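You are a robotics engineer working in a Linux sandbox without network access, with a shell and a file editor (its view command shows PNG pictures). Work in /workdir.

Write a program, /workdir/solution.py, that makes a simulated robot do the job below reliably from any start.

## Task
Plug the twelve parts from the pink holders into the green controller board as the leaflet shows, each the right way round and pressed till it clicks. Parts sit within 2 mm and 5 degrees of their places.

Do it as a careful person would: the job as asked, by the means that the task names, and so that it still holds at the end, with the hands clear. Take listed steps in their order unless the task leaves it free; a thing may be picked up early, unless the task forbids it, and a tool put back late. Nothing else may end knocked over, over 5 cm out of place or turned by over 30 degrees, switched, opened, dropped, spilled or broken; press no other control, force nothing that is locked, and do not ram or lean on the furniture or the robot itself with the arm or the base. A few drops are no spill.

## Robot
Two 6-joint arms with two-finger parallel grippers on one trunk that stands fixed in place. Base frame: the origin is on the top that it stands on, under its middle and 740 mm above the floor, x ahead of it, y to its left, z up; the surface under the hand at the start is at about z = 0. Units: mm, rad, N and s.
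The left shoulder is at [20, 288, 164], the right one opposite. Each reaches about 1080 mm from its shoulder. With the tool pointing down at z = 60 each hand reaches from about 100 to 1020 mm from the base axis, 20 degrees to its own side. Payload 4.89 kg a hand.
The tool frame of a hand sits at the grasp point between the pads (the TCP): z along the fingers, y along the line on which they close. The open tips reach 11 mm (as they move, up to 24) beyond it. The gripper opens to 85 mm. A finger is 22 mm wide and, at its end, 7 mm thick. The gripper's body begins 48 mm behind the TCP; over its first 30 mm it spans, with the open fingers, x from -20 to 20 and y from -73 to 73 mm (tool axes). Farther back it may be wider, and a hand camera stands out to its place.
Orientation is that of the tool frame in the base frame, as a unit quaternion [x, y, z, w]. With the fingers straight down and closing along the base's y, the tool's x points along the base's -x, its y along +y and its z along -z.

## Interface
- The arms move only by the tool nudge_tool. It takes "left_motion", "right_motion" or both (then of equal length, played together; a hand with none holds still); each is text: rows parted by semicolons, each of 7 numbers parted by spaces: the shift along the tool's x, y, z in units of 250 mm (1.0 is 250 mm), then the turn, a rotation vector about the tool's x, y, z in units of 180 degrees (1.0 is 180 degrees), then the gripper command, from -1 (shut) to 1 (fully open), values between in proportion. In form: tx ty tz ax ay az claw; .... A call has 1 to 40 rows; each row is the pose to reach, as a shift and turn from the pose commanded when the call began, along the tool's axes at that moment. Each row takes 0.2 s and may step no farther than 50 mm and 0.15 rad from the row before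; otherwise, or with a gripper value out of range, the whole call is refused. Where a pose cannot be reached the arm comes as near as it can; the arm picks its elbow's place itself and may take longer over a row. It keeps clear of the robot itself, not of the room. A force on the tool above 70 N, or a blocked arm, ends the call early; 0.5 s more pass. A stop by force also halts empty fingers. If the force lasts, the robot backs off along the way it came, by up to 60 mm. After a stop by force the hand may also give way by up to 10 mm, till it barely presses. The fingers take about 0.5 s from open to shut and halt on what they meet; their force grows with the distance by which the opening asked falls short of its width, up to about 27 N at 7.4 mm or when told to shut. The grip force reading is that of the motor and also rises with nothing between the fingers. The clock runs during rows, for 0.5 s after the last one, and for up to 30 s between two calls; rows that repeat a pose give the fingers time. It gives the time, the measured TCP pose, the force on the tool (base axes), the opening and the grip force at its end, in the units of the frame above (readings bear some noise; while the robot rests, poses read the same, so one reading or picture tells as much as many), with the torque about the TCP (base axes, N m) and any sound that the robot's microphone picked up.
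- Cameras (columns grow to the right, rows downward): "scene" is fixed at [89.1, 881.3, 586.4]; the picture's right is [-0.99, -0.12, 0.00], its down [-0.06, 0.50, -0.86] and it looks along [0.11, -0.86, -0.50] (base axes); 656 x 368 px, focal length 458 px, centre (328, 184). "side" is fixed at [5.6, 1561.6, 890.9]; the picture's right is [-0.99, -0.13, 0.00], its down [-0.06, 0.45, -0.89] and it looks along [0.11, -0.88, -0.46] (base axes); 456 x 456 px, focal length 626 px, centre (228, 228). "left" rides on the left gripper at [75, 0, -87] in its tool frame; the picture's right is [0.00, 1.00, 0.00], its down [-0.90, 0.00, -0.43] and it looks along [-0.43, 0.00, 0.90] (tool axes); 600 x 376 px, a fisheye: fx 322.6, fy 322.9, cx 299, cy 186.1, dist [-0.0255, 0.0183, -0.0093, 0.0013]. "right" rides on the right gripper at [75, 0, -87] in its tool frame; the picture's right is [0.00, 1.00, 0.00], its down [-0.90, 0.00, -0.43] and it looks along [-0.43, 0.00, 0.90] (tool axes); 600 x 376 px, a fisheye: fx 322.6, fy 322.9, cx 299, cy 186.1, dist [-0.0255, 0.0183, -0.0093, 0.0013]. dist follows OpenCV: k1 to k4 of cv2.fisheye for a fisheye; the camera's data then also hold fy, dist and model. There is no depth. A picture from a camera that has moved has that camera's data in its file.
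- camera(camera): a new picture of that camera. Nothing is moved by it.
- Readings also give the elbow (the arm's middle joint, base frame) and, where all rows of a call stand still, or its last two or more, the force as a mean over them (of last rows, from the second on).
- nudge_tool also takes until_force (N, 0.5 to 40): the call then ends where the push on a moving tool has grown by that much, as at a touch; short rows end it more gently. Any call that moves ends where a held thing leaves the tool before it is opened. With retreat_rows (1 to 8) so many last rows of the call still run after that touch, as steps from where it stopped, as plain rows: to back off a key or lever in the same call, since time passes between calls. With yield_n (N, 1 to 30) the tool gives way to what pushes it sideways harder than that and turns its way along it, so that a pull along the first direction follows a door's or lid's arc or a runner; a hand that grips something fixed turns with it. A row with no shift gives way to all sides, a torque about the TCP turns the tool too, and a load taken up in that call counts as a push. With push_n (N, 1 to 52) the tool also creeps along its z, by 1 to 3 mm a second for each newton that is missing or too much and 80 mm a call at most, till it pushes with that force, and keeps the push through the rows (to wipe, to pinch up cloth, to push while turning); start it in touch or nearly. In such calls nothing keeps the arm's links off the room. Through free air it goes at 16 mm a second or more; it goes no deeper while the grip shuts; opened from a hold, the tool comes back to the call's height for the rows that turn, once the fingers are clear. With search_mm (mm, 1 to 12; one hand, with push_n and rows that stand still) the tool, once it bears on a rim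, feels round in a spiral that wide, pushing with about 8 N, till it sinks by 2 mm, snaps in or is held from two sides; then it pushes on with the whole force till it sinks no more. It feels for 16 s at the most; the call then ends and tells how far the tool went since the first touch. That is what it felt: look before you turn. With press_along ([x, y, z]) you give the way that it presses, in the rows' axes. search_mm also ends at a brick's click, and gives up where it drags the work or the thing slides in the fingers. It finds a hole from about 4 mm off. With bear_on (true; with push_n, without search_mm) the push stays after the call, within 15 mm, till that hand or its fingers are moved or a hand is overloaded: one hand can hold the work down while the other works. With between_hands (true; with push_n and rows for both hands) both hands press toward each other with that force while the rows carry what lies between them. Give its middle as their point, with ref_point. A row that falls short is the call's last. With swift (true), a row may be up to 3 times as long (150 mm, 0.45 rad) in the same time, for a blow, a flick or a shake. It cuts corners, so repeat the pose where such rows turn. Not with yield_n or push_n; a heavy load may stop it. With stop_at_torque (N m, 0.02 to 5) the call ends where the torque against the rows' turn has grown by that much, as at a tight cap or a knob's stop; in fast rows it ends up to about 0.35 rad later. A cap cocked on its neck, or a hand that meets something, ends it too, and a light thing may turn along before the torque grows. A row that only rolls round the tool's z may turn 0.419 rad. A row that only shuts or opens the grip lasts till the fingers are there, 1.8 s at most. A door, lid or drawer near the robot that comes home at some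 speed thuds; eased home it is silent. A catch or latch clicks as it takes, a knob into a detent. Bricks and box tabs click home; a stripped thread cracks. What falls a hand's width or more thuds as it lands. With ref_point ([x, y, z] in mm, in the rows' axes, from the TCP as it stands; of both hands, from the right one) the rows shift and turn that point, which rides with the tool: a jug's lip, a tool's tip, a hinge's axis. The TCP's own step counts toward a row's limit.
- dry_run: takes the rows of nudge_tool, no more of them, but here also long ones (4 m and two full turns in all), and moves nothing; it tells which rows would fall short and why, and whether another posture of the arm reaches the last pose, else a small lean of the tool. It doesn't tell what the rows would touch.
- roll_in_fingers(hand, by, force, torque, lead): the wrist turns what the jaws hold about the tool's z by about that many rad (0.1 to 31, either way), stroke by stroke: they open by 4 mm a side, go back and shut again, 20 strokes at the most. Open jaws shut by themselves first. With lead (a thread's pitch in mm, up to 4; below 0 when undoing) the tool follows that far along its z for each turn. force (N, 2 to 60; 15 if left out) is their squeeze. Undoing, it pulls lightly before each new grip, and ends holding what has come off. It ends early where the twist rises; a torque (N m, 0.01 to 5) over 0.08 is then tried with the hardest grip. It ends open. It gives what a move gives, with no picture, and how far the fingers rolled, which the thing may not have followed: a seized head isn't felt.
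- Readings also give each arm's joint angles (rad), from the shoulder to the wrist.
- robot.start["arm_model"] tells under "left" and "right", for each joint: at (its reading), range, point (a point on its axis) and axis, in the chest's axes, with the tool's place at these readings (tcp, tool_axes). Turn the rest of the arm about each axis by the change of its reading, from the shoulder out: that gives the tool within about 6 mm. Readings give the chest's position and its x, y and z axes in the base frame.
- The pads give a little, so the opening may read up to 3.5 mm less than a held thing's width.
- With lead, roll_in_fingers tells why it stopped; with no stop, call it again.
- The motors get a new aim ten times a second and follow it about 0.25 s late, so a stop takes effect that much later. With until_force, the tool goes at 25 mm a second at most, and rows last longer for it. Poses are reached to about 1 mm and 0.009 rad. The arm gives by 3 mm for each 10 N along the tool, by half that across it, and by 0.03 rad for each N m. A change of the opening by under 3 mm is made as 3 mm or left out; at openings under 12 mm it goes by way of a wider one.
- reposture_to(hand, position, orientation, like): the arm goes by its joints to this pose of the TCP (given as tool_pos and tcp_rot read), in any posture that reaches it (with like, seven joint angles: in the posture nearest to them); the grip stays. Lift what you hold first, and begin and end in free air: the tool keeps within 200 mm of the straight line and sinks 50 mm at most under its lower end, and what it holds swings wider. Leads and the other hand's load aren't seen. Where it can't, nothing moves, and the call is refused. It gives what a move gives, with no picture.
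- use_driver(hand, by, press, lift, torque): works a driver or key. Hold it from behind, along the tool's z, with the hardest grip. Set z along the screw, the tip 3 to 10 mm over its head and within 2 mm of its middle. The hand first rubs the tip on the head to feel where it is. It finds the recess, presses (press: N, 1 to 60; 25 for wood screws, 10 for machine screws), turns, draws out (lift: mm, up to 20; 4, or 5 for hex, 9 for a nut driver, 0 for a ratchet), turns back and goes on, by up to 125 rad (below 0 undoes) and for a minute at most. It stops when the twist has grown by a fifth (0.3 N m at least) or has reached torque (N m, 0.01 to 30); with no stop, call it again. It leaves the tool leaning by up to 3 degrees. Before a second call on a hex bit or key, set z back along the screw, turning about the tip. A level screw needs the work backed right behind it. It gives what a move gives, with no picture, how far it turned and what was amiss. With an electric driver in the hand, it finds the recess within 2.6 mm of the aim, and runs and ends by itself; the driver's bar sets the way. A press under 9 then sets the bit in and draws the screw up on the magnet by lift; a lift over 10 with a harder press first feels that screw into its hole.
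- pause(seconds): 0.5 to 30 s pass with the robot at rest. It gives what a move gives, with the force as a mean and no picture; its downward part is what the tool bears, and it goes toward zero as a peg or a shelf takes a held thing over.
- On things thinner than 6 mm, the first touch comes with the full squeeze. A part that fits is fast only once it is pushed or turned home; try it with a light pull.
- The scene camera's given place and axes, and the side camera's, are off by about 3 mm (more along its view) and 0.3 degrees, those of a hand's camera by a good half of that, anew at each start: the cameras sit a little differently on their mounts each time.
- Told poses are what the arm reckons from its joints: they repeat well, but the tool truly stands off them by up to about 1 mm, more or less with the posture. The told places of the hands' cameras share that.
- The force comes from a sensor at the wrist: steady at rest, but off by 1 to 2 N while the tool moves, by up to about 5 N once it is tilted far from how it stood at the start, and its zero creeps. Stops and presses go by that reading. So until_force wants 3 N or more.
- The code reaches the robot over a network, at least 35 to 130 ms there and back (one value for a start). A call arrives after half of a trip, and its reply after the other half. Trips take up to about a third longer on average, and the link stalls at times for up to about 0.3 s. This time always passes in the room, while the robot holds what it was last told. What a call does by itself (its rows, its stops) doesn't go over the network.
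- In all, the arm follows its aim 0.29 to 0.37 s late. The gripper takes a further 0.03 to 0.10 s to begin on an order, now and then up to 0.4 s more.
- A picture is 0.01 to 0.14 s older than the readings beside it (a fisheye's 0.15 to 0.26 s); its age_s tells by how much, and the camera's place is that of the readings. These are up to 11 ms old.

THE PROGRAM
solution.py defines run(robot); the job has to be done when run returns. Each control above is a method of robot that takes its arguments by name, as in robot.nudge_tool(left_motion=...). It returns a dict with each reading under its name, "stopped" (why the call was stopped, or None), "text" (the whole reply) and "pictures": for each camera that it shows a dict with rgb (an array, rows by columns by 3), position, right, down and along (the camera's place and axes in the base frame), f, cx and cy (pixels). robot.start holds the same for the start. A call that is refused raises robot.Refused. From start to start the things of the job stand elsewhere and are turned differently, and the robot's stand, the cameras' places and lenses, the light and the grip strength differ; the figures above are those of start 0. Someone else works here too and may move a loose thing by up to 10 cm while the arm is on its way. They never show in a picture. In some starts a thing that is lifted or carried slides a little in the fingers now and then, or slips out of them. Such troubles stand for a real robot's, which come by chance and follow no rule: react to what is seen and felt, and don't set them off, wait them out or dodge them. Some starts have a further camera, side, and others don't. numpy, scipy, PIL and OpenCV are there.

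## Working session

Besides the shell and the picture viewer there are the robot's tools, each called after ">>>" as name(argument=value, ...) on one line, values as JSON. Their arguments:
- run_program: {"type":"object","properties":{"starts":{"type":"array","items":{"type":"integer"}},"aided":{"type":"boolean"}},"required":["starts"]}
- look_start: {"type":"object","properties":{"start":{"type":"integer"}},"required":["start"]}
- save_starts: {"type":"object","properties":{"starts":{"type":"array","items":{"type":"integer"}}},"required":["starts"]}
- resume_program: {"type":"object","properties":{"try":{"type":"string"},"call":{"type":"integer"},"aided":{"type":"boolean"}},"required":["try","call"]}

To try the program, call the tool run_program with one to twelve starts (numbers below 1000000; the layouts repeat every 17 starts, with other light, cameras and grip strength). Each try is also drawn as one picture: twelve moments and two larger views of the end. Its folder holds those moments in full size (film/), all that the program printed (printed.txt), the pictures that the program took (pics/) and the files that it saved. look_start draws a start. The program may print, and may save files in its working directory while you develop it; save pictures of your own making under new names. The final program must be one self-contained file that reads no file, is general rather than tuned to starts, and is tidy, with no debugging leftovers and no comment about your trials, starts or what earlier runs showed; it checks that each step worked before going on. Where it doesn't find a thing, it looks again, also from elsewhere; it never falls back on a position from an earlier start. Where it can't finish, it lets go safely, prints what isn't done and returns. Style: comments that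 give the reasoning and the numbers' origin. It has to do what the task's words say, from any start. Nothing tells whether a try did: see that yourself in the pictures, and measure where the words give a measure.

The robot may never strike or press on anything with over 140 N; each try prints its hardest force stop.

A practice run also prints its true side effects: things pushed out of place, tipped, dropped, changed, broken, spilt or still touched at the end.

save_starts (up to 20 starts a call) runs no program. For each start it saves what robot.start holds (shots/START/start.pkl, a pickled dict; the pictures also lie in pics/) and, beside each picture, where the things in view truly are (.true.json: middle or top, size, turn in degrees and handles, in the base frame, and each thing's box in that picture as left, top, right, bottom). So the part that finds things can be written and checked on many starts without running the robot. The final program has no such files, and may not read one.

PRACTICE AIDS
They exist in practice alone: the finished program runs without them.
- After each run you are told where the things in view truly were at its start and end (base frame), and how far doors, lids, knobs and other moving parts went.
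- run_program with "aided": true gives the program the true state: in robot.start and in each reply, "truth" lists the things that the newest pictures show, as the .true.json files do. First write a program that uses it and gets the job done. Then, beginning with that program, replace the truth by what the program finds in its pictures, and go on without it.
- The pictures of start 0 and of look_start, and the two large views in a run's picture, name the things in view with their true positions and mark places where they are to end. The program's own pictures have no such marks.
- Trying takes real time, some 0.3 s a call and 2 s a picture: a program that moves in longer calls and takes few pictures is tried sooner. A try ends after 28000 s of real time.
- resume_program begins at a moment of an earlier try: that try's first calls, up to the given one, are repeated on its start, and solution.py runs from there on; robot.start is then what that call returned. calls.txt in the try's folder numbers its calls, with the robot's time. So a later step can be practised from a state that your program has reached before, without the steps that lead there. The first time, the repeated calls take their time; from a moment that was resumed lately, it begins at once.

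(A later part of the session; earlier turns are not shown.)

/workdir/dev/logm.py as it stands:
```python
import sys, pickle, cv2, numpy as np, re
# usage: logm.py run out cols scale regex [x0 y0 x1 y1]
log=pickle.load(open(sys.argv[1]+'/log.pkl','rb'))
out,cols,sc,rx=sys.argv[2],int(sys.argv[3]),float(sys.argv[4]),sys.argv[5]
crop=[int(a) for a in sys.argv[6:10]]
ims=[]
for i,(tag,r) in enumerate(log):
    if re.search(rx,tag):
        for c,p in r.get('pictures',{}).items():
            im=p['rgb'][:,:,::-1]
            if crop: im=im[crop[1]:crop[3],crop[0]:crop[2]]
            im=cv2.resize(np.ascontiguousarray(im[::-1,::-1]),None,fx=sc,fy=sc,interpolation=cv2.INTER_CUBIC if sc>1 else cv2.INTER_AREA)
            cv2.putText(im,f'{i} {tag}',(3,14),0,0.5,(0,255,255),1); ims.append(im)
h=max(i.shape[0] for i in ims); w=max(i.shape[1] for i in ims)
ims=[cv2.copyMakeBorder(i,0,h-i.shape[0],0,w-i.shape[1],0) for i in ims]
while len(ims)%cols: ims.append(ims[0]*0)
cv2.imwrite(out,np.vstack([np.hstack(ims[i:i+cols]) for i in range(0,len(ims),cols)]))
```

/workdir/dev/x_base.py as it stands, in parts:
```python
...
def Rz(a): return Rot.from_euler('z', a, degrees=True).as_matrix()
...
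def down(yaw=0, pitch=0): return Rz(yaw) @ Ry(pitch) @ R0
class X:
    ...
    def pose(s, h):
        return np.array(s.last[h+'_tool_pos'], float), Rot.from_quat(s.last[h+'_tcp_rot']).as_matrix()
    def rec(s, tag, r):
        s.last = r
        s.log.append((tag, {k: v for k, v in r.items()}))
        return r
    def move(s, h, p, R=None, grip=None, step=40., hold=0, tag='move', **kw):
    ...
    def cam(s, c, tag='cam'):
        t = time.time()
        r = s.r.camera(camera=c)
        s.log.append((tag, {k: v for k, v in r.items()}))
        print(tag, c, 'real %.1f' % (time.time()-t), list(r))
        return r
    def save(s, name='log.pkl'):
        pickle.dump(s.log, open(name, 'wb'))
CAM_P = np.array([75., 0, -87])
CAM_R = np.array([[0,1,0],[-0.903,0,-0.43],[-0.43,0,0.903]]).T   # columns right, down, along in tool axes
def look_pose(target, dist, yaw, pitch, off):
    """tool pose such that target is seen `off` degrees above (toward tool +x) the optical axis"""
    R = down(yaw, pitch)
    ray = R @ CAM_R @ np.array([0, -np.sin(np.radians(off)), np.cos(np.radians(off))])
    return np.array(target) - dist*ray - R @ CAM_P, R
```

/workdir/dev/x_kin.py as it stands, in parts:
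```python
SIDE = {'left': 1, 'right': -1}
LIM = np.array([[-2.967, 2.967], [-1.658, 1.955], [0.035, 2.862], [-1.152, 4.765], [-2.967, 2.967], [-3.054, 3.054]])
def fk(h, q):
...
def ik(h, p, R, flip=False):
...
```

```bash
cd /workdir; grep -v "stopped None" runs/006_start17/printed.txt | grep -v "real 1.. \[" | head -20 | cut -c1-330; grep -n -A14 "display_side8" runs/006_start17/printed.txt | cut -c1-250;  python3 dev/logm.py runs/006_start17 v/a.png 7 1.3 '(cpu|term|fuse|knob|motor|radio|display)_side' 195 20 405 215
```

```text
view [280.    20.86 170.83] [0.27 0.8  2.45 4.81 0.27 3.14] [0.01 0.62 2.28 4.46 0.01 3.14]
cpu_side0 right real 3.2 ['stopped', 'text', 'taken', 'truth', 'pictures']
term_side6 right real 2.1 ['stopped', 'text', 'taken', 'truth', 'pictures']
fuse_side2 right real 2.0 ['stopped', 'text', 'taken', 'truth', 'pictures']
fuse_side5 right real 2.2 ['stopped', 'text', 'taken', 'truth', 'pictures']
move left aim [ 130 -201  130] at [200.1, -357.0, 76.3] F [1.1, -0.8, -0.1] gap 59.5 stopped stopped in row 1 (left hand): the arm was blocked (hand on the other arm); the commanded pose is now the measured one pics [] t 446.5 real 0.7
view [280.   -20.86 170.83] [ 0.27  0.8   2.45  4.81  0.27 -3.14] [0.01 0.62 2.28 4.46 0.01 3.14]
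move right aim [ 350 -300  330] at [358.6, -235.9, 296.7] F [-0.2, 0.6, 0.5] gap 59.5 stopped stopped in row 5 (left hand): the arm was blocked (arm near the other arm); the commanded pose is now the measured one pics [] t 476.2 real 1.6
237:display_side8 right real 1.6 ['stopped', 'text', 'taken', 'truth', 'pictures']
238-move left aim [280. 120. 290.] at [279.6, 120.0, 290.2] F [0.1, -0.6, 0.4] gap 0.0 stopped None pics [] t 355.9 real 3.2
239-move right aim [ 450 -330  330] at [449.7, -329.1, 330.8] F [0.3, -0.5, 0.1] gap 85.1 stopped None pics [] t 359.8 real 4.2
240-move left aim [ 209 -319  130] at [211.3, -311.3, 133.1] F [0.3, 0.2, 0.1] gap 0.0 stopped None pics [] t 363.9 real 4.2
241-move left aim [ 209 -319   46] at [211.4, -311.2, 133.2] F [0.5, 0.0, 0.1] gap 0.0 stopped None pics [] t 364.9 real 1.1
242-move left aim [ 209 -319   46] at [215.3, -311.7, 132.5] F [10.5, -3.7, -2.5] gap 57.9 stopped None pics [] t 366.6 real 1.4
243-move left aim [ 209 -319  130] at [212.9, -316.5, 132.5] F [21.1, 7.2, 1.2] gap 57.9 stopped None pics [] t 367.6 real 1.0
244-move right aim [ 450 -330  330] at [450.5, -330.1, 329.7] F [-0.2, -0.2, 0.6] gap 85.1 stopped None pics [] t 368.6 real 1.3
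245-move left aim [ 215 -405  130] at [208.1, -380.9, 128.6] F [0.0, 0.1, 0.7] gap 59.2 stopped None pics [] t 370.0 real 1.3
246-move left aim [ 209.02 -473.39   65.  ] at [208.3, -380.9, 128.8] F [-0.1, 0.2, 0.6] gap 59.2 stopped None pics [] t 371.0 real 1.0
247-buzzer_top left real 1.4 ['stopped', 'text', 'taken', 'truth', 'pictures']
248-move left aim [ 215 -405   80] at [208.3, -381.0, 127.5] F [0.0, 0.0, 0.5] gap 59.2 stopped None pics [] t 372.1 real 1.2
249-buzzer_pre left real 1.5 ['stopped', 'text', 'taken', 'truth', 'pictures']
250-move left aim [ 215.  -405.    35.5] at [208.3, -381.0, 127.6] F [0.1, 0.1, 0.5] gap 59.2 stopped None pics [] t 373.2 real 0.8
251-move left aim [ 215.  -405.    35.5] at [208.3, -381.0, 127.6] F [0.0, 0.1, 0.4] gap 0.0 stopped None pics [] t 374.9 real 1.5
```

View /workdir/v/a.png

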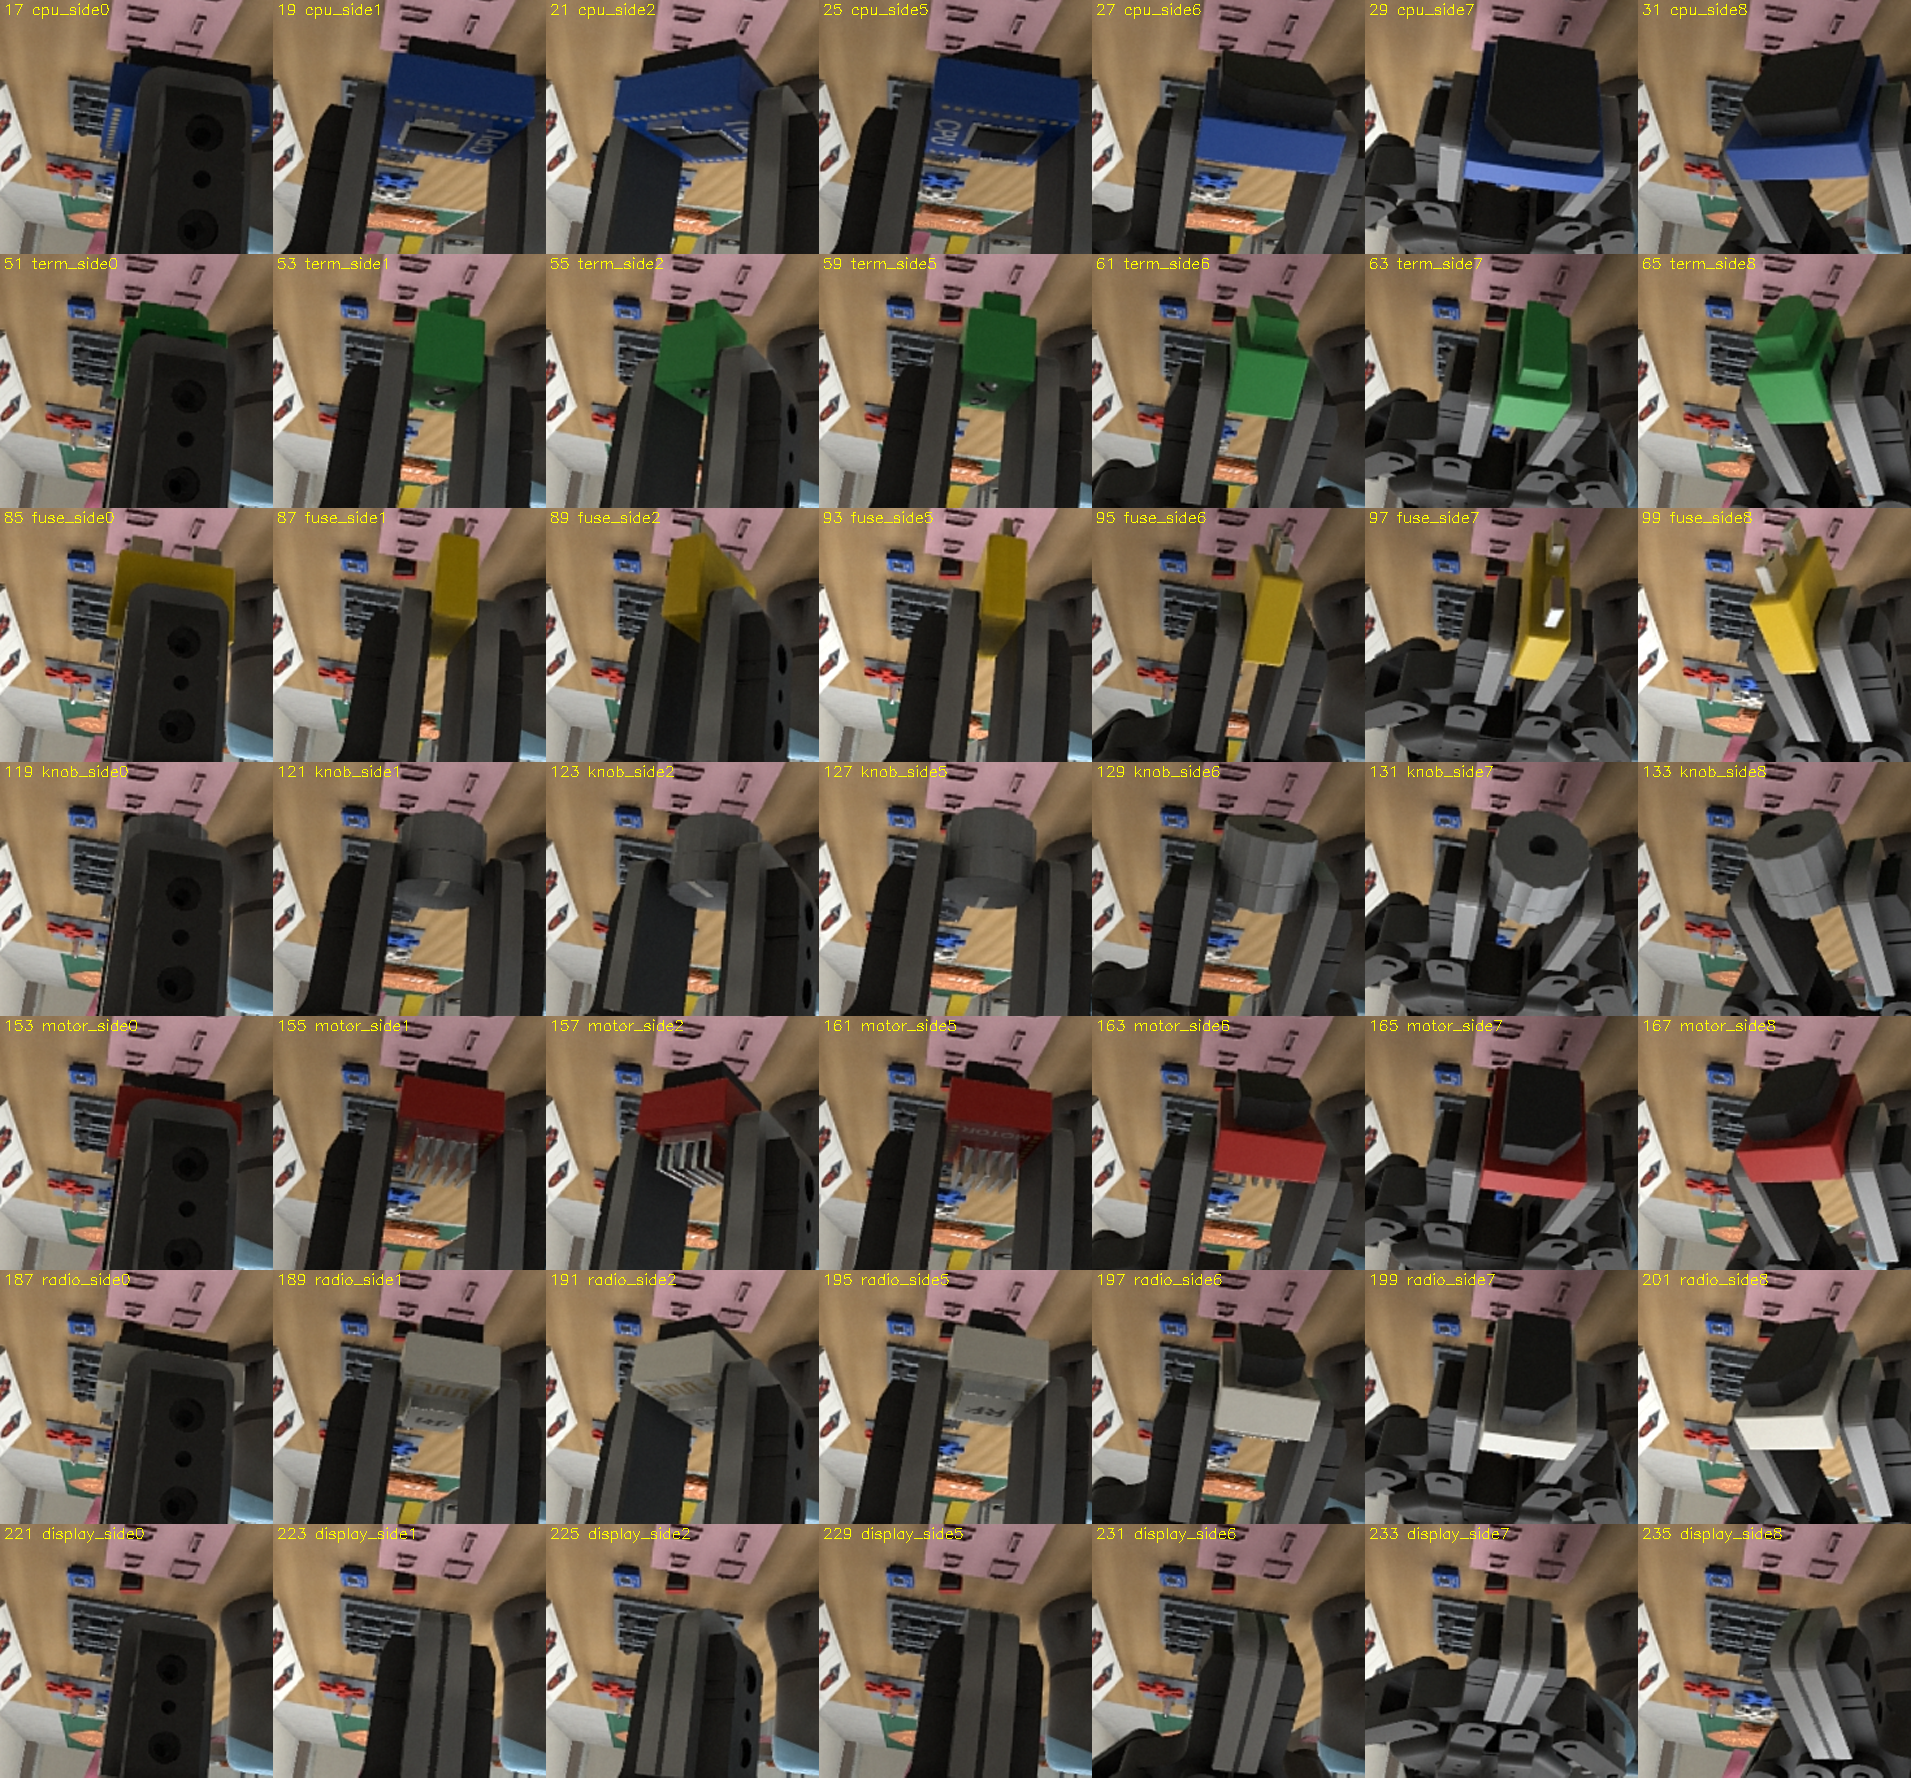

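```bash
cd /workdir; python3 - <<'EOF'
import pickle
log=pickle.load(open('runs/006_start17/log.pkl','rb'))
prev=None
for i,(tag,r) in enumerate(log):
    for t in r.get('truth',[]):
        if t['name']=='controller leaflet' and t['centre']!=prev:
            prev=t['centre']; print(i,tag,prev,r.get('left_tool_pos'),r.get('right_tool_pos'),r.get('time_s'))
EOF
cat dev/x_base.py dev/x_kin.py - > solution.py <<'EOF'
def run(robot):
    x = X(robot)
    def mv(h, p, R=None, **k):
        r = x.move(h, p, R, **k)
        if np.linalg.norm(np.array(r[h+'_tool_pos'])-p) > 6:
            x.save(); raise SystemExit('short')
    park = {'left': [380, 520, 380], 'right': [380, -520, 380]}
    mv('left', [560, 234, 380]); mv('left', park['left'])
    mv('right', [608, -280, 380]); mv('right', park['right'])
    # pole and board
    mv('left', [250, 150, 300]); mv('left', [130, 0, 250], down(0, 30)); x.cam('left', 'pole0')
    mv('left', [160, 0, 130], down(0, 60)); x.cam('left', 'pole1')
    mv('left', [100, 150, 200], down(45, 60)); x.cam('left', 'pole2')
    mv('left', [250, 0, 250], down(0))
    B = np.array([295, -90, 10])
    for k, (dx, dy, yaw, pitch, off, d) in enumerate([(0, 0, 0, 10, 15, 220), (0, 0, 90, 10, 15, 220), (0, 0, -90, 10, 15, 220), (45, 55, 0, 10, 12, 125), (-45, 55, 0, 10, 12, 125), (-45, -55, 0, 10, 12, 125), (45, -55, 0, 10, 12, 125), (45, -55, -90, -10, 12, 135), (45, 55, -90, -10, 12, 135), (-45, 55, -90, -10, 12, 135), (-45, -55, -90, -10, 12, 135), (0, -25, 0, -15, 5, 150)]):
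        p, R = look_pose(B+[dx, dy, 0], d, yaw, pitch, off)
        p[2] = max(p[2], 62)
        mv('left', p, R, hold=1); x.cam('left', 'board%d' % k)
    mv('left', [250, 0, 250], down(0)); mv('left', park['left'], down(0))
    S = np.array([250., 0, 250])
    jobs = {'left': [('tilt', [259, 290], 9, -45), ('relay', [182, -30], 21, 45), ('term', [408, -113], 14, 42)], 'right': [('display', [402, -286], 11, 0), ('buzzer', [147, -151], 12, 45)]}
    for h in ('left', 'right'):
        o = 'right' if h == 'left' else 'left'; s = SIDE[h]
        Rv = down(-90*s, 65)
        ray = Rv @ CAM_R @ np.array([0, -np.sin(np.radians(18)), np.cos(np.radians(18))])
        pv = S - 68*ray - Rv @ CAM_P
        for name, c, tip, yaw in jobs[h]:
            mv(h, [c[0]-40, c[1], 330], down(0))
            mv(h, [c[0], c[1], 130], down(yaw), grip=0.4)
            p, R = look_pose([c[0], c[1], tip+8], 105, yaw, 0, 22)
            p[2] = max(p[2], 65)
            if p[0] > 420: p, R = look_pose([c[0], c[1], tip+8], 115, yaw, 25, 0)
            mv(h, p, R); x.cam(h, name+'_top')
            mv(h, [c[0], c[1], 80], down(yaw)); x.cam(h, name+'_pre')
            mv(h, [c[0], c[1], tip+23.5], down(yaw), hold=1)
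            mv(h, [c[0], c[1], tip+23.5], down(yaw), grip=-1, hold=4)
            mv(h, [c[0], c[1], 130], down(yaw))
            mv(h, S+[0, 120*s, 60], down(0))
            x.cam(h, name+'_held')
            mv(o, [250, -250*s, 330], down(-60*s, 20))
            x.move(o, pv, Rv)
            for k, R in enumerate([down(0), down(90*s), down(170*s), down(90*s), down(0), down(-90*s), down(-90*s, -45), down(-90*s, -80), Rz(35) @ down(-90*s, -60)]):
                x.move(h, S - 24*R[:, 2], R)
                if k not in (3, 4): x.cam(o, name+'_side%d' % k)
            mv(h, S+[0, 120*s, 60], down(0))
            mv(o, [250, -250*s, 330], down(-60*s, 20))
            mv(o, park[o], down(0))
            mv(h, [c[0], c[1], 130], down(yaw))
            mv(h, [c[0], c[1], tip+24], down(yaw))
            mv(h, [c[0], c[1], tip+24], grip=0.4, hold=3)
            mv(h, [c[0], c[1], 130], down(yaw))
            mv(h, [c[0]-40, c[1], 330], down(0))
            x.save()
        mv(h, park[h], down(0))
EOF
```

```text
0 move [525.0, 47.0, 133.0] [534.5, 172.1, 329.9] [507.8, -239.4, 248.9] 1.2
40 move [527.0, 47.0, 133.0] [430.5, 76.0, 65.7] [450.2, -330.6, 329.6] 63.4
108 move [541.0, 49.0, 133.0] [435.8, -7.3, 65.4] [450.2, -330.5, 330.4] 163.9
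```

>>> run_program(starts=[4], aided=true)

```text
start 4: the program crashed; ended at 16 s after 10 calls; force stops 0; side effects: none; picture: runs/007_start4/film.png
truly, at the start (base frame, mm): radio card middle [192.0, 146.0, 10.0], turned -26.0 degrees; processor module middle [434.0, 101.0, 8.0], turned 137.0 degrees; display module middle [402.0, -286.0, 10.0], turned 180.0 degrees; buzzer middle [147.0, -151.0, 10.0], turned 45.0 degrees; motor driver middle [159.0, 25.0, 12.0], turned 138.0 degrees; tilt sensor middle [259.0, 290.0, 8.0], turned -45.0 degrees; speed knob middle [75.0, -128.0, 9.0], turned -108.0 degrees; motor driver middle [237.0, -463.0, 12.0], turned 38.0 degrees; terminal block middle [408.0, -113.0, 11.0], turned 132.0 degrees; fuse middle [340.0, 272.0, 5.0], turned 1.0 degrees; relay middle [182.0, -30.0, 14.0], turned 45.0 degrees; terminal block middle [174.0, -365.0, 11.0], turned -37.0 degrees; controller leaflet middle [571.0, -189.0, 133.0], turned -99.0 degrees; roller middle [378.0, 380.0, 22.0], turned 0.0 degrees; roller middle [332.0, 380.0, 22.0], turned 0.0 degrees; roller middle [378.0, 440.0, 22.0], turned 0.0 degrees
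truly, at the end (base frame, mm): radio card middle [192.0, 146.0, 10.0], turned -26.0 degrees; processor module middle [434.0, 101.0, 8.0], turned 137.0 degrees; display module middle [402.0, -286.0, 10.0], turned 180.0 degrees; buzzer middle [147.0, -151.0, 10.0], turned 45.0 degrees; motor driver middle [159.0, 25.0, 12.0], turned 138.0 degrees; tilt sensor middle [259.0, 290.0, 8.0], turned -45.0 degrees; speed knob middle [75.0, -128.0, 9.0], turned -108.0 degrees; motor driver middle [237.0, -463.0, 12.0], turned 38.0 degrees; terminal block middle [408.0, -113.0, 11.0], turned 132.0 degrees; fuse middle [340.0, 272.0, 5.0], turned 1.0 degrees; relay middle [182.0, -30.0, 14.0], turned 45.0 degrees; terminal block middle [174.0, -365.0, 11.0], turned -37.0 degrees; module holder middle [295.0, 160.0, 8.0], turned -90.0 degrees; roller middle [240.0, 380.0, 22.0], turned 0.0 degrees; roller middle [286.0, 380.0, 22.0], turned 0.0 degrees; roller middle [240.0, 440.0, 22.0], turned 0.0 degrees
move left aim [560 234 380] at [559.6, 233.8, 380.2] F [0.0, -0.4, -0.2] gap 85.1 stopped None pics [] t 1.3 real 1.3
move left aim [380 520 380] at [379.9, 520.2, 379.2] F [0.1, -0.6, -0.2] gap 85.1 stopped None pics [] t 3.7 real 2.1
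move right aim [ 608 -280  380] at [607.7, -280.5, 380.1] F [0.2, -0.8, -0.7] gap 85.1 stopped None pics [] t 4.8 real 0.9
move right aim [ 380 -520  380] at [380.2, -519.0, 379.5] F [0.6, -0.8, 0.2] gap 85.1 stopped None pics [] t 7.3 real 1.7
move left aim [250 150 300] at [249.2, 149.6, 299.6] F [0.2, 0.0, 0.0] gap 85.1 stopped None pics [] t 10.3 real 2.3
move left aim [130   0 250] at [131.0, 0.1, 250.7] F [-0.1, -0.6, 0.7] gap 85.1 stopped None pics [] t 12.0 real 1.1
pole0 left real 1.7 ['stopped', 'text', 'taken', 'truth', 'pictures']
move left aim [160   0 130] at [159.7, 0.6, 129.4] F [0.3, -0.8, 0.1] gap 85.1 stopped None pics [] t 13.5 real 1.2
pole1 left real 3.0 ['stopped', 'text', 'taken', 'truth', 'pictures']
move left aim [100 150 200] at [105.7, 135.3, 193.0] F [-0.1, -0.5, 0.3] gap 85.1 stopped None pics [] t 15.5 real 1.2
short
```

```bash
cd /workdir; sed -i "/'pole2'/d" solution.py; sed -i "s/if p\[0\] > 420: p, R = look_pose(\[c\[0\], c\[1\], tip+8\], 115, yaw, 25, 0)/if p[0] > 400: p, R = look_pose([c[0], c[1], tip+8], 170, yaw, 25, 0)/" solution.py; grep -n "p\[0\] > 400" solution.py
```

```text
103:            if p[0] > 400: p, R = look_pose([c[0], c[1], tip+8], 170, yaw, 25, 0)
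```

>>> run_program(starts=[4], aided=true)

```text
start 4: the program crashed; ended at 23 s after 15 calls; force stops 0; side effects: none; picture: runs/008_start4/film.png
truly, at the start (base frame, mm): radio card middle [192.0, 146.0, 10.0], turned -26.0 degrees; processor module middle [434.0, 101.0, 8.0], turned 137.0 degrees; display module middle [402.0, -286.0, 10.0], turned 180.0 degrees; buzzer middle [147.0, -151.0, 10.0], turned 45.0 degrees; motor driver middle [159.0, 25.0, 12.0], turned 138.0 degrees; tilt sensor middle [259.0, 290.0, 8.0], turned -45.0 degrees; speed knob middle [75.0, -128.0, 9.0], turned -108.0 degrees; motor driver middle [237.0, -463.0, 12.0], turned 38.0 degrees; terminal block middle [408.0, -113.0, 11.0], turned 132.0 degrees; fuse middle [340.0, 272.0, 5.0], turned 1.0 degrees; relay middle [182.0, -30.0, 14.0], turned 45.0 degrees; terminal block middle [174.0, -365.0, 11.0], turned -37.0 degrees; controller leaflet middle [571.0, -189.0, 133.0], turned -99.0 degrees; roller middle [378.0, 380.0, 22.0], turned 0.0 degrees; roller middle [332.0, 380.0, 22.0], turned 0.0 degrees; roller middle [378.0, 440.0, 22.0], turned 0.0 degrees
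truly, at the end (base frame, mm): radio card middle [192.0, 146.0, 10.0], turned -26.0 degrees; processor module middle [434.0, 101.0, 8.0], turned 137.0 degrees; display module middle [402.0, -286.0, 10.0], turned 180.0 degrees; buzzer middle [147.0, -151.0, 10.0], turned 45.0 degrees; motor driver middle [159.0, 25.0, 12.0], turned 138.0 degrees; tilt sensor middle [259.0, 290.0, 8.0], turned -45.0 degrees; speed knob middle [75.0, -128.0, 9.0], turned -108.0 degrees; motor driver middle [237.0, -463.0, 12.0], turned 38.0 degrees; terminal block middle [408.0, -113.0, 11.0], turned 132.0 degrees; fuse middle [340.0, 272.0, 5.0], turned 1.0 degrees; relay middle [182.0, -30.0, 14.0], turned 45.0 degrees; terminal block middle [174.0, -365.0, 11.0], turned -37.0 degrees; module holder middle [295.0, 160.0, 8.0], turned -90.0 degrees; controller leaflet middle [571.0, -189.0, 133.0], turned -99.0 degrees; module holder middle [295.0, -340.0, 8.0], turned -90.0 degrees; roller middle [286.0, 380.0, 22.0], turned 0.0 degrees
move left aim [560 234 380] at [559.6, 233.8, 380.2] F [0.0, -0.4, -0.2] gap 85.1 stopped None pics [] t 1.3 real 1.3
move left aim [380 520 380] at [379.9, 520.2, 379.2] F [0.1, -0.6, -0.2] gap 85.1 stopped None pics [] t 3.7 real 2.0
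move right aim [ 608 -280  380] at [607.7, -280.5, 380.1] F [0.2, -0.8, -0.7] gap 85.1 stopped None pics [] t 4.8 real 1.1
move right aim [ 380 -520  380] at [380.2, -519.0, 379.5] F [0.6, -0.8, 0.2] gap 85.1 stopped None pics [] t 7.3 real 1.5
move left aim [250 150 300] at [249.2, 149.6, 299.6] F [0.2, 0.0, 0.0] gap 85.1 stopped None pics [] t 10.3 real 2.3
move left aim [130   0 250] at [131.0, 0.1, 250.7] F [-0.1, -0.6, 0.7] gap 85.1 stopped None pics [] t 12.0 real 1.0
pole0 left real 1.8 ['stopped', 'text', 'taken', 'truth', 'pictures']
move left aim [160   0 130] at [159.7, 0.6, 129.4] F [0.3, -0.8, 0.1] gap 85.1 stopped None pics [] t 13.5 real 1.4
pole1 left real 3.1 ['stopped', 'text', 'taken', 'truth', 'pictures']
move left aim [250   0 250] at [249.4, -1.1, 251.0] F [0.3, -0.1, -0.5] gap 85.1 stopped None pics [] t 15.9 real 1.3
move left aim [351.97 -90.   131.32] at [352.1, -89.6, 131.2] F [-0.1, -0.1, 0.6] gap 85.1 stopped None pics [] t 17.7 real 1.4
board0 left real 1.5 ['stopped', 'text', 'taken', 'truth', 'pictures']
move left aim [295.   -33.03 131.32] at [295.3, -33.6, 132.0] F [-0.1, -0.3, 0.0] gap 85.1 stopped None pics [] t 21.1 real 3.2
board1 left real 1.8 ['stopped', 'text', 'taken', 'truth', 'pictures']
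move left aim [ 295.   -146.97  131.32] at [296.2, -55.5, 131.6] F [0.2, 0.0, -0.1] gap 85.1 stopped None pics [] t 23.1 real 1.6
short
```

```bash
cd /workdir; cat >> dev/x_kin.py <<'EOF'
def jmove(x, h, p, R, tag='move', grip=None, hold=0):
    if grip is not None: x.grip[h] = grip
    p0, Ra = x.pose(h); q0 = ik(h, p0, Ra); q1 = ik(h, np.array(p, float), R)
    assert q1 is not None and (q1 > LIM[:, 0]).all() and (q1 < LIM[:, 1]).all(), q1
    for n in range(1, 41):
        P = [fk(h, q0+(q1-q0)*i/n) for i in range(n+1)]
        if all(np.linalg.norm(a[0]-b[0]) < 45 and Rot.from_matrix(a[1].T@b[1]).magnitude() < 0.14 for a, b in zip(P, P[1:])): break
    rows = [list(Ra.T@(a-p0)/250) + list(Rot.from_matrix(Ra.T@b).as_rotvec()/np.pi) + [x.grip[h]] for a, b in P[1:]+P[-1:]*hold]
    r = x.r.nudge_tool(**{h+'_motion': ';'.join(' '.join('%.6f' % v for v in row) for row in rows)})
    x.rec(tag, r)
    print(tag, h, 'aim', np.array(p), 'at', r[h+'_tool_pos'], 'stopped', r['stopped'], 't', r['time_s'])
    return r
EOF
python3 - <<'EOF'
s=open('solution.py').read()
body=s[s.index('def run(robot):'):]
body=body.replace("mv('left', p, R, hold=1); x.cam('left', 'board%d' % k)","jmove(x, 'left', [300, -90, 130], R); mv('left', p, R, hold=1); x.cam('left', 'board%d' % k)")
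body=body.replace("    S = np.array([250., 0, 250])\n","""    S = np.array([250., 0, 250])
    mv('right', [280, -250, 300], down(-60, 20)); mv('right', [280, -170, 230], down(-80, 65))
    mv('left', [280, 30, 230], down(0))
    for g in (1, 0, -0.5): mv('left', [280, 30, 230], down(0), grip=g, hold=2); x.cam('right', 'grip')
    for g in (-0.5, 0, 1): mv('left', [280, 30, 230], down(-90), grip=g, hold=2); x.cam('right', 'grip')
    mv('left', [280, 130, 180], down(-90)); x.cam('right', 'grip')
    mv('left', [280, 130, 180], down(0)); x.cam('right', 'grip')
    mv('left', [280, 130, 180], down(90)); x.cam('right', 'grip')
    mv('left', park['left'], down(0)); mv('right', [280, -250, 300], down(-60, 20)); mv('right', park['right'], down(0))
""")
open('solution.py','w').write(open('dev/x_base.py').read()+open('dev/x_kin.py').read()+body)
EOF
```

```text
(no output)
```

>>> run_program(starts=[4], aided=true)

```text
start 4: the program crashed; ended at 107 s after 79 calls; force stops 0; side effects: none; picture: runs/009_start4/film.png
truly, at the start (base frame, mm): radio card middle [192.0, 146.0, 10.0], turned -26.0 degrees; processor module middle [434.0, 101.0, 8.0], turned 137.0 degrees; display module middle [402.0, -286.0, 10.0], turned 180.0 degrees; buzzer middle [147.0, -151.0, 10.0], turned 45.0 degrees; motor driver middle [159.0, 25.0, 12.0], turned 138.0 degrees; tilt sensor middle [259.0, 290.0, 8.0], turned -45.0 degrees; speed knob middle [75.0, -128.0, 9.0], turned -108.0 degrees; motor driver middle [237.0, -463.0, 12.0], turned 38.0 degrees; terminal block middle [408.0, -113.0, 11.0], turned 132.0 degrees; fuse middle [340.0, 272.0, 5.0], turned 1.0 degrees; relay middle [182.0, -30.0, 14.0], turned 45.0 degrees; terminal block middle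 [174.0, -365.0, 11.0], turned -37.0 degrees; controller leaflet middle [571.0, -189.0, 133.0], turned -99.0 degrees; roller middle [378.0, 380.0, 22.0], turned 0.0 degrees; roller middle [332.0, 380.0, 22.0], turned 0.0 degrees; roller middle [378.0, 440.0, 22.0], turned 0.0 degrees
truly, at the end (base frame, mm): radio card middle [192.0, 146.0, 10.0], turned -26.0 degrees; processor module middle [434.0, 101.0, 8.0], turned 137.0 degrees; display module middle [402.0, -286.0, 10.0], turned 180.0 degrees; buzzer middle [147.0, -151.0, 10.0], turned 45.0 degrees; motor driver middle [159.0, 25.0, 12.0], turned 138.0 degrees; tilt sensor middle [259.0, 290.0, 8.0], turned -45.0 degrees; speed knob middle [75.0, -128.0, 9.0], turned -108.0 degrees; motor driver middle [237.0, -463.0, 12.0], turned 38.0 degrees; terminal block middle [408.0, -113.0, 11.0], turned 132.0 degrees; fuse middle [340.0, 272.0, 5.0], turned 1.0 degrees; relay middle [182.0, -30.0, 14.0], turned 45.0 degrees; terminal block middle [174.0, -365.0, 11.0], turned -37.0 degrees; roller middle [240.0, 380.0, 22.0], turned 0.0 degrees; roller middle [286.0, 380.0, 22.0], turned 0.0 degrees; roller middle [332.0, 380.0, 22.0], turned 0.0 degrees; module holder middle [295.0, 160.0, 8.0], turned -90.0 degrees
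p right real 1.6 ['stopped', 'text', 'taken', 'truth', 'pictures']
move left aim [280  30 230] at [279.7, 30.3, 229.2] F [0.4, -0.3, 0.5] gap 20.9 stopped None pics [] t 77.9 real 1.1
grip right real 1.6 ['stopped', 'text', 'taken', 'truth', 'pictures']
move left aim [280  30 230] at [280.4, 30.1, 230.2] F [-0.1, 0.3, 0.1] gap 20.9 stopped None pics [] t 81.4 real 2.6
grip right real 1.8 ['stopped', 'text', 'taken', 'truth', 'pictures']
move left aim [280  30 230] at [280.4, 30.1, 230.2] F [-0.1, 0.0, 0.2] gap 42.9 stopped None pics [] t 83.0 real 1.4
grip right real 1.6 ['stopped', 'text', 'taken', 'truth', 'pictures']
move left aim [280  30 230] at [279.4, 29.2, 230.3] F [0.0, -0.2, 0.1] gap 85.1 stopped None pics [] t 84.3 real 0.8
grip right real 1.5 ['stopped', 'text', 'taken', 'truth', 'pictures']
move left aim [280 130 180] at [280.1, 131.1, 180.2] F [0.3, -0.5, 0.5] gap 85.1 stopped None pics [] t 85.7 real 1.1
grip right real 1.5 ['stopped', 'text', 'taken', 'truth', 'pictures']
move left aim [280 130 180] at [280.3, 129.6, 180.2] F [-0.1, -0.2, 0.5] gap 85.1 stopped None pics [] t 88.8 real 2.0
grip right real 1.8 ['stopped', 'text', 'taken', 'truth', 'pictures']
move left aim [280 130 180] at [280.4, 129.8, 179.9] F [0.5, -0.5, 0.4] gap 85.1 stopped None pics [] t 92.0 real 2.6
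grip right real 1.6 ['stopped', 'text', 'taken', 'truth', 'pictures']
move left aim [380 520 380] at [380.1, 521.2, 378.6] F [0.0, -0.3, 0.2] gap 85.1 stopped None pics [] t 95.2 real 3.1
move right aim [ 280 -250  300] at [280.9, -250.2, 299.8] F [0.6, 1.0, 0.6] gap 85.1 stopped None pics [] t 97.2 real 2.0
move right aim [ 380 -520  380] at [380.2, -520.0, 378.8] F [0.5, -0.5, -0.1] gap 85.1 stopped None pics [] t 99.5 real 1.8
move left aim [219 290 330] at [219.3, 289.8, 331.1] F [0.0, 0.3, 0.4] gap 85.1 stopped None pics [] t 101.9 real 2.9
move left aim [259 290 130] at [258.4, 289.8, 129.8] F [0.1, 0.1, 0.6] gap 59.3 stopped None pics [] t 103.8 real 2.2
move left aim [307.55 241.45  65.  ] at [308.8, 241.1, 65.8] F [0.0, 0.0, 0.1] gap 59.3 stopped None pics [] t 105.1 real 1.3
tilt_top left real 1.6 ['stopped', 'text', 'taken', 'truth', 'pictures']
move left aim [259 290  80] at [258.1, 290.1, 79.4] F [0.1, -0.3, 0.1] gap 59.3 stopped None pics [] t 106.2 real 0.7
tilt_pre left real 1.4 ['stopped', 'text', 'taken', 'truth', 'pictures']
move left aim [259.  290.   32.5] at [259.1, 290.1, 40.3] F [0.1, -0.2, 0.2] gap 59.3 stopped None pics [] t 107.4 real 0.9
short
```

```bash
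cd /workdir; tail -12 runs/009_start4/calls.txt; python3 - <<'EOF'
s=open('solution.py').read()
a=s.index("    mv('left', [560, 234, 380])"); b=s.index("    jobs = {'left': [('tilt'")
s=s[:a]+"    S = np.array([250., 0, 250])\n"+s[b:]
s=s.replace("('tilt', [259, 290], 9, -45)","('tilt', [259, 290], 9, 45)")
open('solution.py','w').write(s)
EOF
python3 dev/logm.py runs/009_start4 v/a.png 3 1.05 'pole|grip'; python3 dev/logm.py runs/009_start4 v/b.png 3 1.05 'board'
```

```text
68 92.0 s nudge_tool
69 92.1 s camera
70 95.2 s nudge_tool
71 97.2 s nudge_tool
72 99.5 s nudge_tool
73 101.9 s nudge_tool
74 103.8 s nudge_tool
75 105.1 s nudge_tool
76 105.1 s camera
77 106.2 s nudge_tool
78 106.3 s camera
79 107.4 s nudge_tool
```

>>> resume_program(try="runs/009_start4", call=72, aided=true)

```text
start 4: the program crashed; ended at 107 s after 7 calls; force stops 0; side effects: none; picture: runs/010_start4/film.png
truly, at the start (base frame, mm): radio card middle [192.0, 146.0, 10.0], turned -26.0 degrees; processor module middle [434.0, 101.0, 8.0], turned 137.0 degrees; display module middle [402.0, -286.0, 10.0], turned 180.0 degrees; buzzer middle [147.0, -151.0, 10.0], turned 45.0 degrees; motor driver middle [159.0, 25.0, 12.0], turned 138.0 degrees; tilt sensor middle [259.0, 290.0, 8.0], turned -45.0 degrees; speed knob middle [75.0, -128.0, 9.0], turned -108.0 degrees; motor driver middle [237.0, -463.0, 12.0], turned 38.0 degrees; terminal block middle [408.0, -113.0, 11.0], turned 132.0 degrees; fuse middle [340.0, 272.0, 5.0], turned 1.0 degrees; relay middle [182.0, -30.0, 14.0], turned 45.0 degrees; terminal block middle [174.0, -365.0, 11.0], turned -37.0 degrees; controller leaflet middle [571.0, -189.0, 133.0], turned -99.0 degrees; roller middle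 [378.0, 380.0, 22.0], turned 0.0 degrees; roller middle [332.0, 380.0, 22.0], turned 0.0 degrees; roller middle [378.0, 440.0, 22.0], turned 0.0 degrees
truly, at the end (base frame, mm): radio card middle [192.0, 146.0, 10.0], turned -26.0 degrees; processor module middle [434.0, 101.0, 8.0], turned 137.0 degrees; display module middle [402.0, -286.0, 10.0], turned 180.0 degrees; buzzer middle [147.0, -151.0, 10.0], turned 45.0 degrees; motor driver middle [159.0, 25.0, 12.0], turned 138.0 degrees; tilt sensor middle [259.0, 290.0, 8.0], turned -45.0 degrees; speed knob middle [75.0, -128.0, 9.0], turned -108.0 degrees; motor driver middle [237.0, -463.0, 12.0], turned 38.0 degrees; terminal block middle [408.0, -113.0, 11.0], turned 132.0 degrees; fuse middle [340.0, 272.0, 5.0], turned 1.0 degrees; relay middle [182.0, -30.0, 14.0], turned 45.0 degrees; terminal block middle [174.0, -365.0, 11.0], turned -37.0 degrees; roller middle [240.0, 380.0, 22.0], turned 0.0 degrees; roller middle [286.0, 380.0, 22.0], turned 0.0 degrees; roller middle [332.0, 380.0, 22.0], turned 0.0 degrees; module holder middle [295.0, 160.0, 8.0], turned -90.0 degrees
move left aim [219 290 330] at [218.8, 289.9, 331.0] F [0.0, -0.2, 0.4] gap 85.1 stopped None pics [] t 101.8 real 2.6
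move left aim [259 290 130] at [259.4, 289.2, 130.3] F [0.1, -0.8, 0.1] gap 59.3 stopped None pics [] t 103.6 real 2.4
move left aim [307.55 338.55  65.  ] at [307.7, 338.5, 65.2] F [-0.1, -0.1, 0.4] gap 59.3 stopped None pics [] t 104.9 real 1.4
tilt_top left real 2.2 ['stopped', 'text', 'taken', 'truth', 'pictures']
move left aim [259 290  80] at [258.6, 289.9, 79.4] F [-0.2, 0.2, 0.0] gap 59.3 stopped None pics [] t 106.1 real 1.0
tilt_pre left real 1.8 ['stopped', 'text', 'taken', 'truth', 'pictures']
move left aim [259.  290.   32.5] at [259.9, 289.9, 41.0] F [0.3, 0.1, 0.3] gap 59.3 stopped None pics [] t 107.2 real 1.2
short
```

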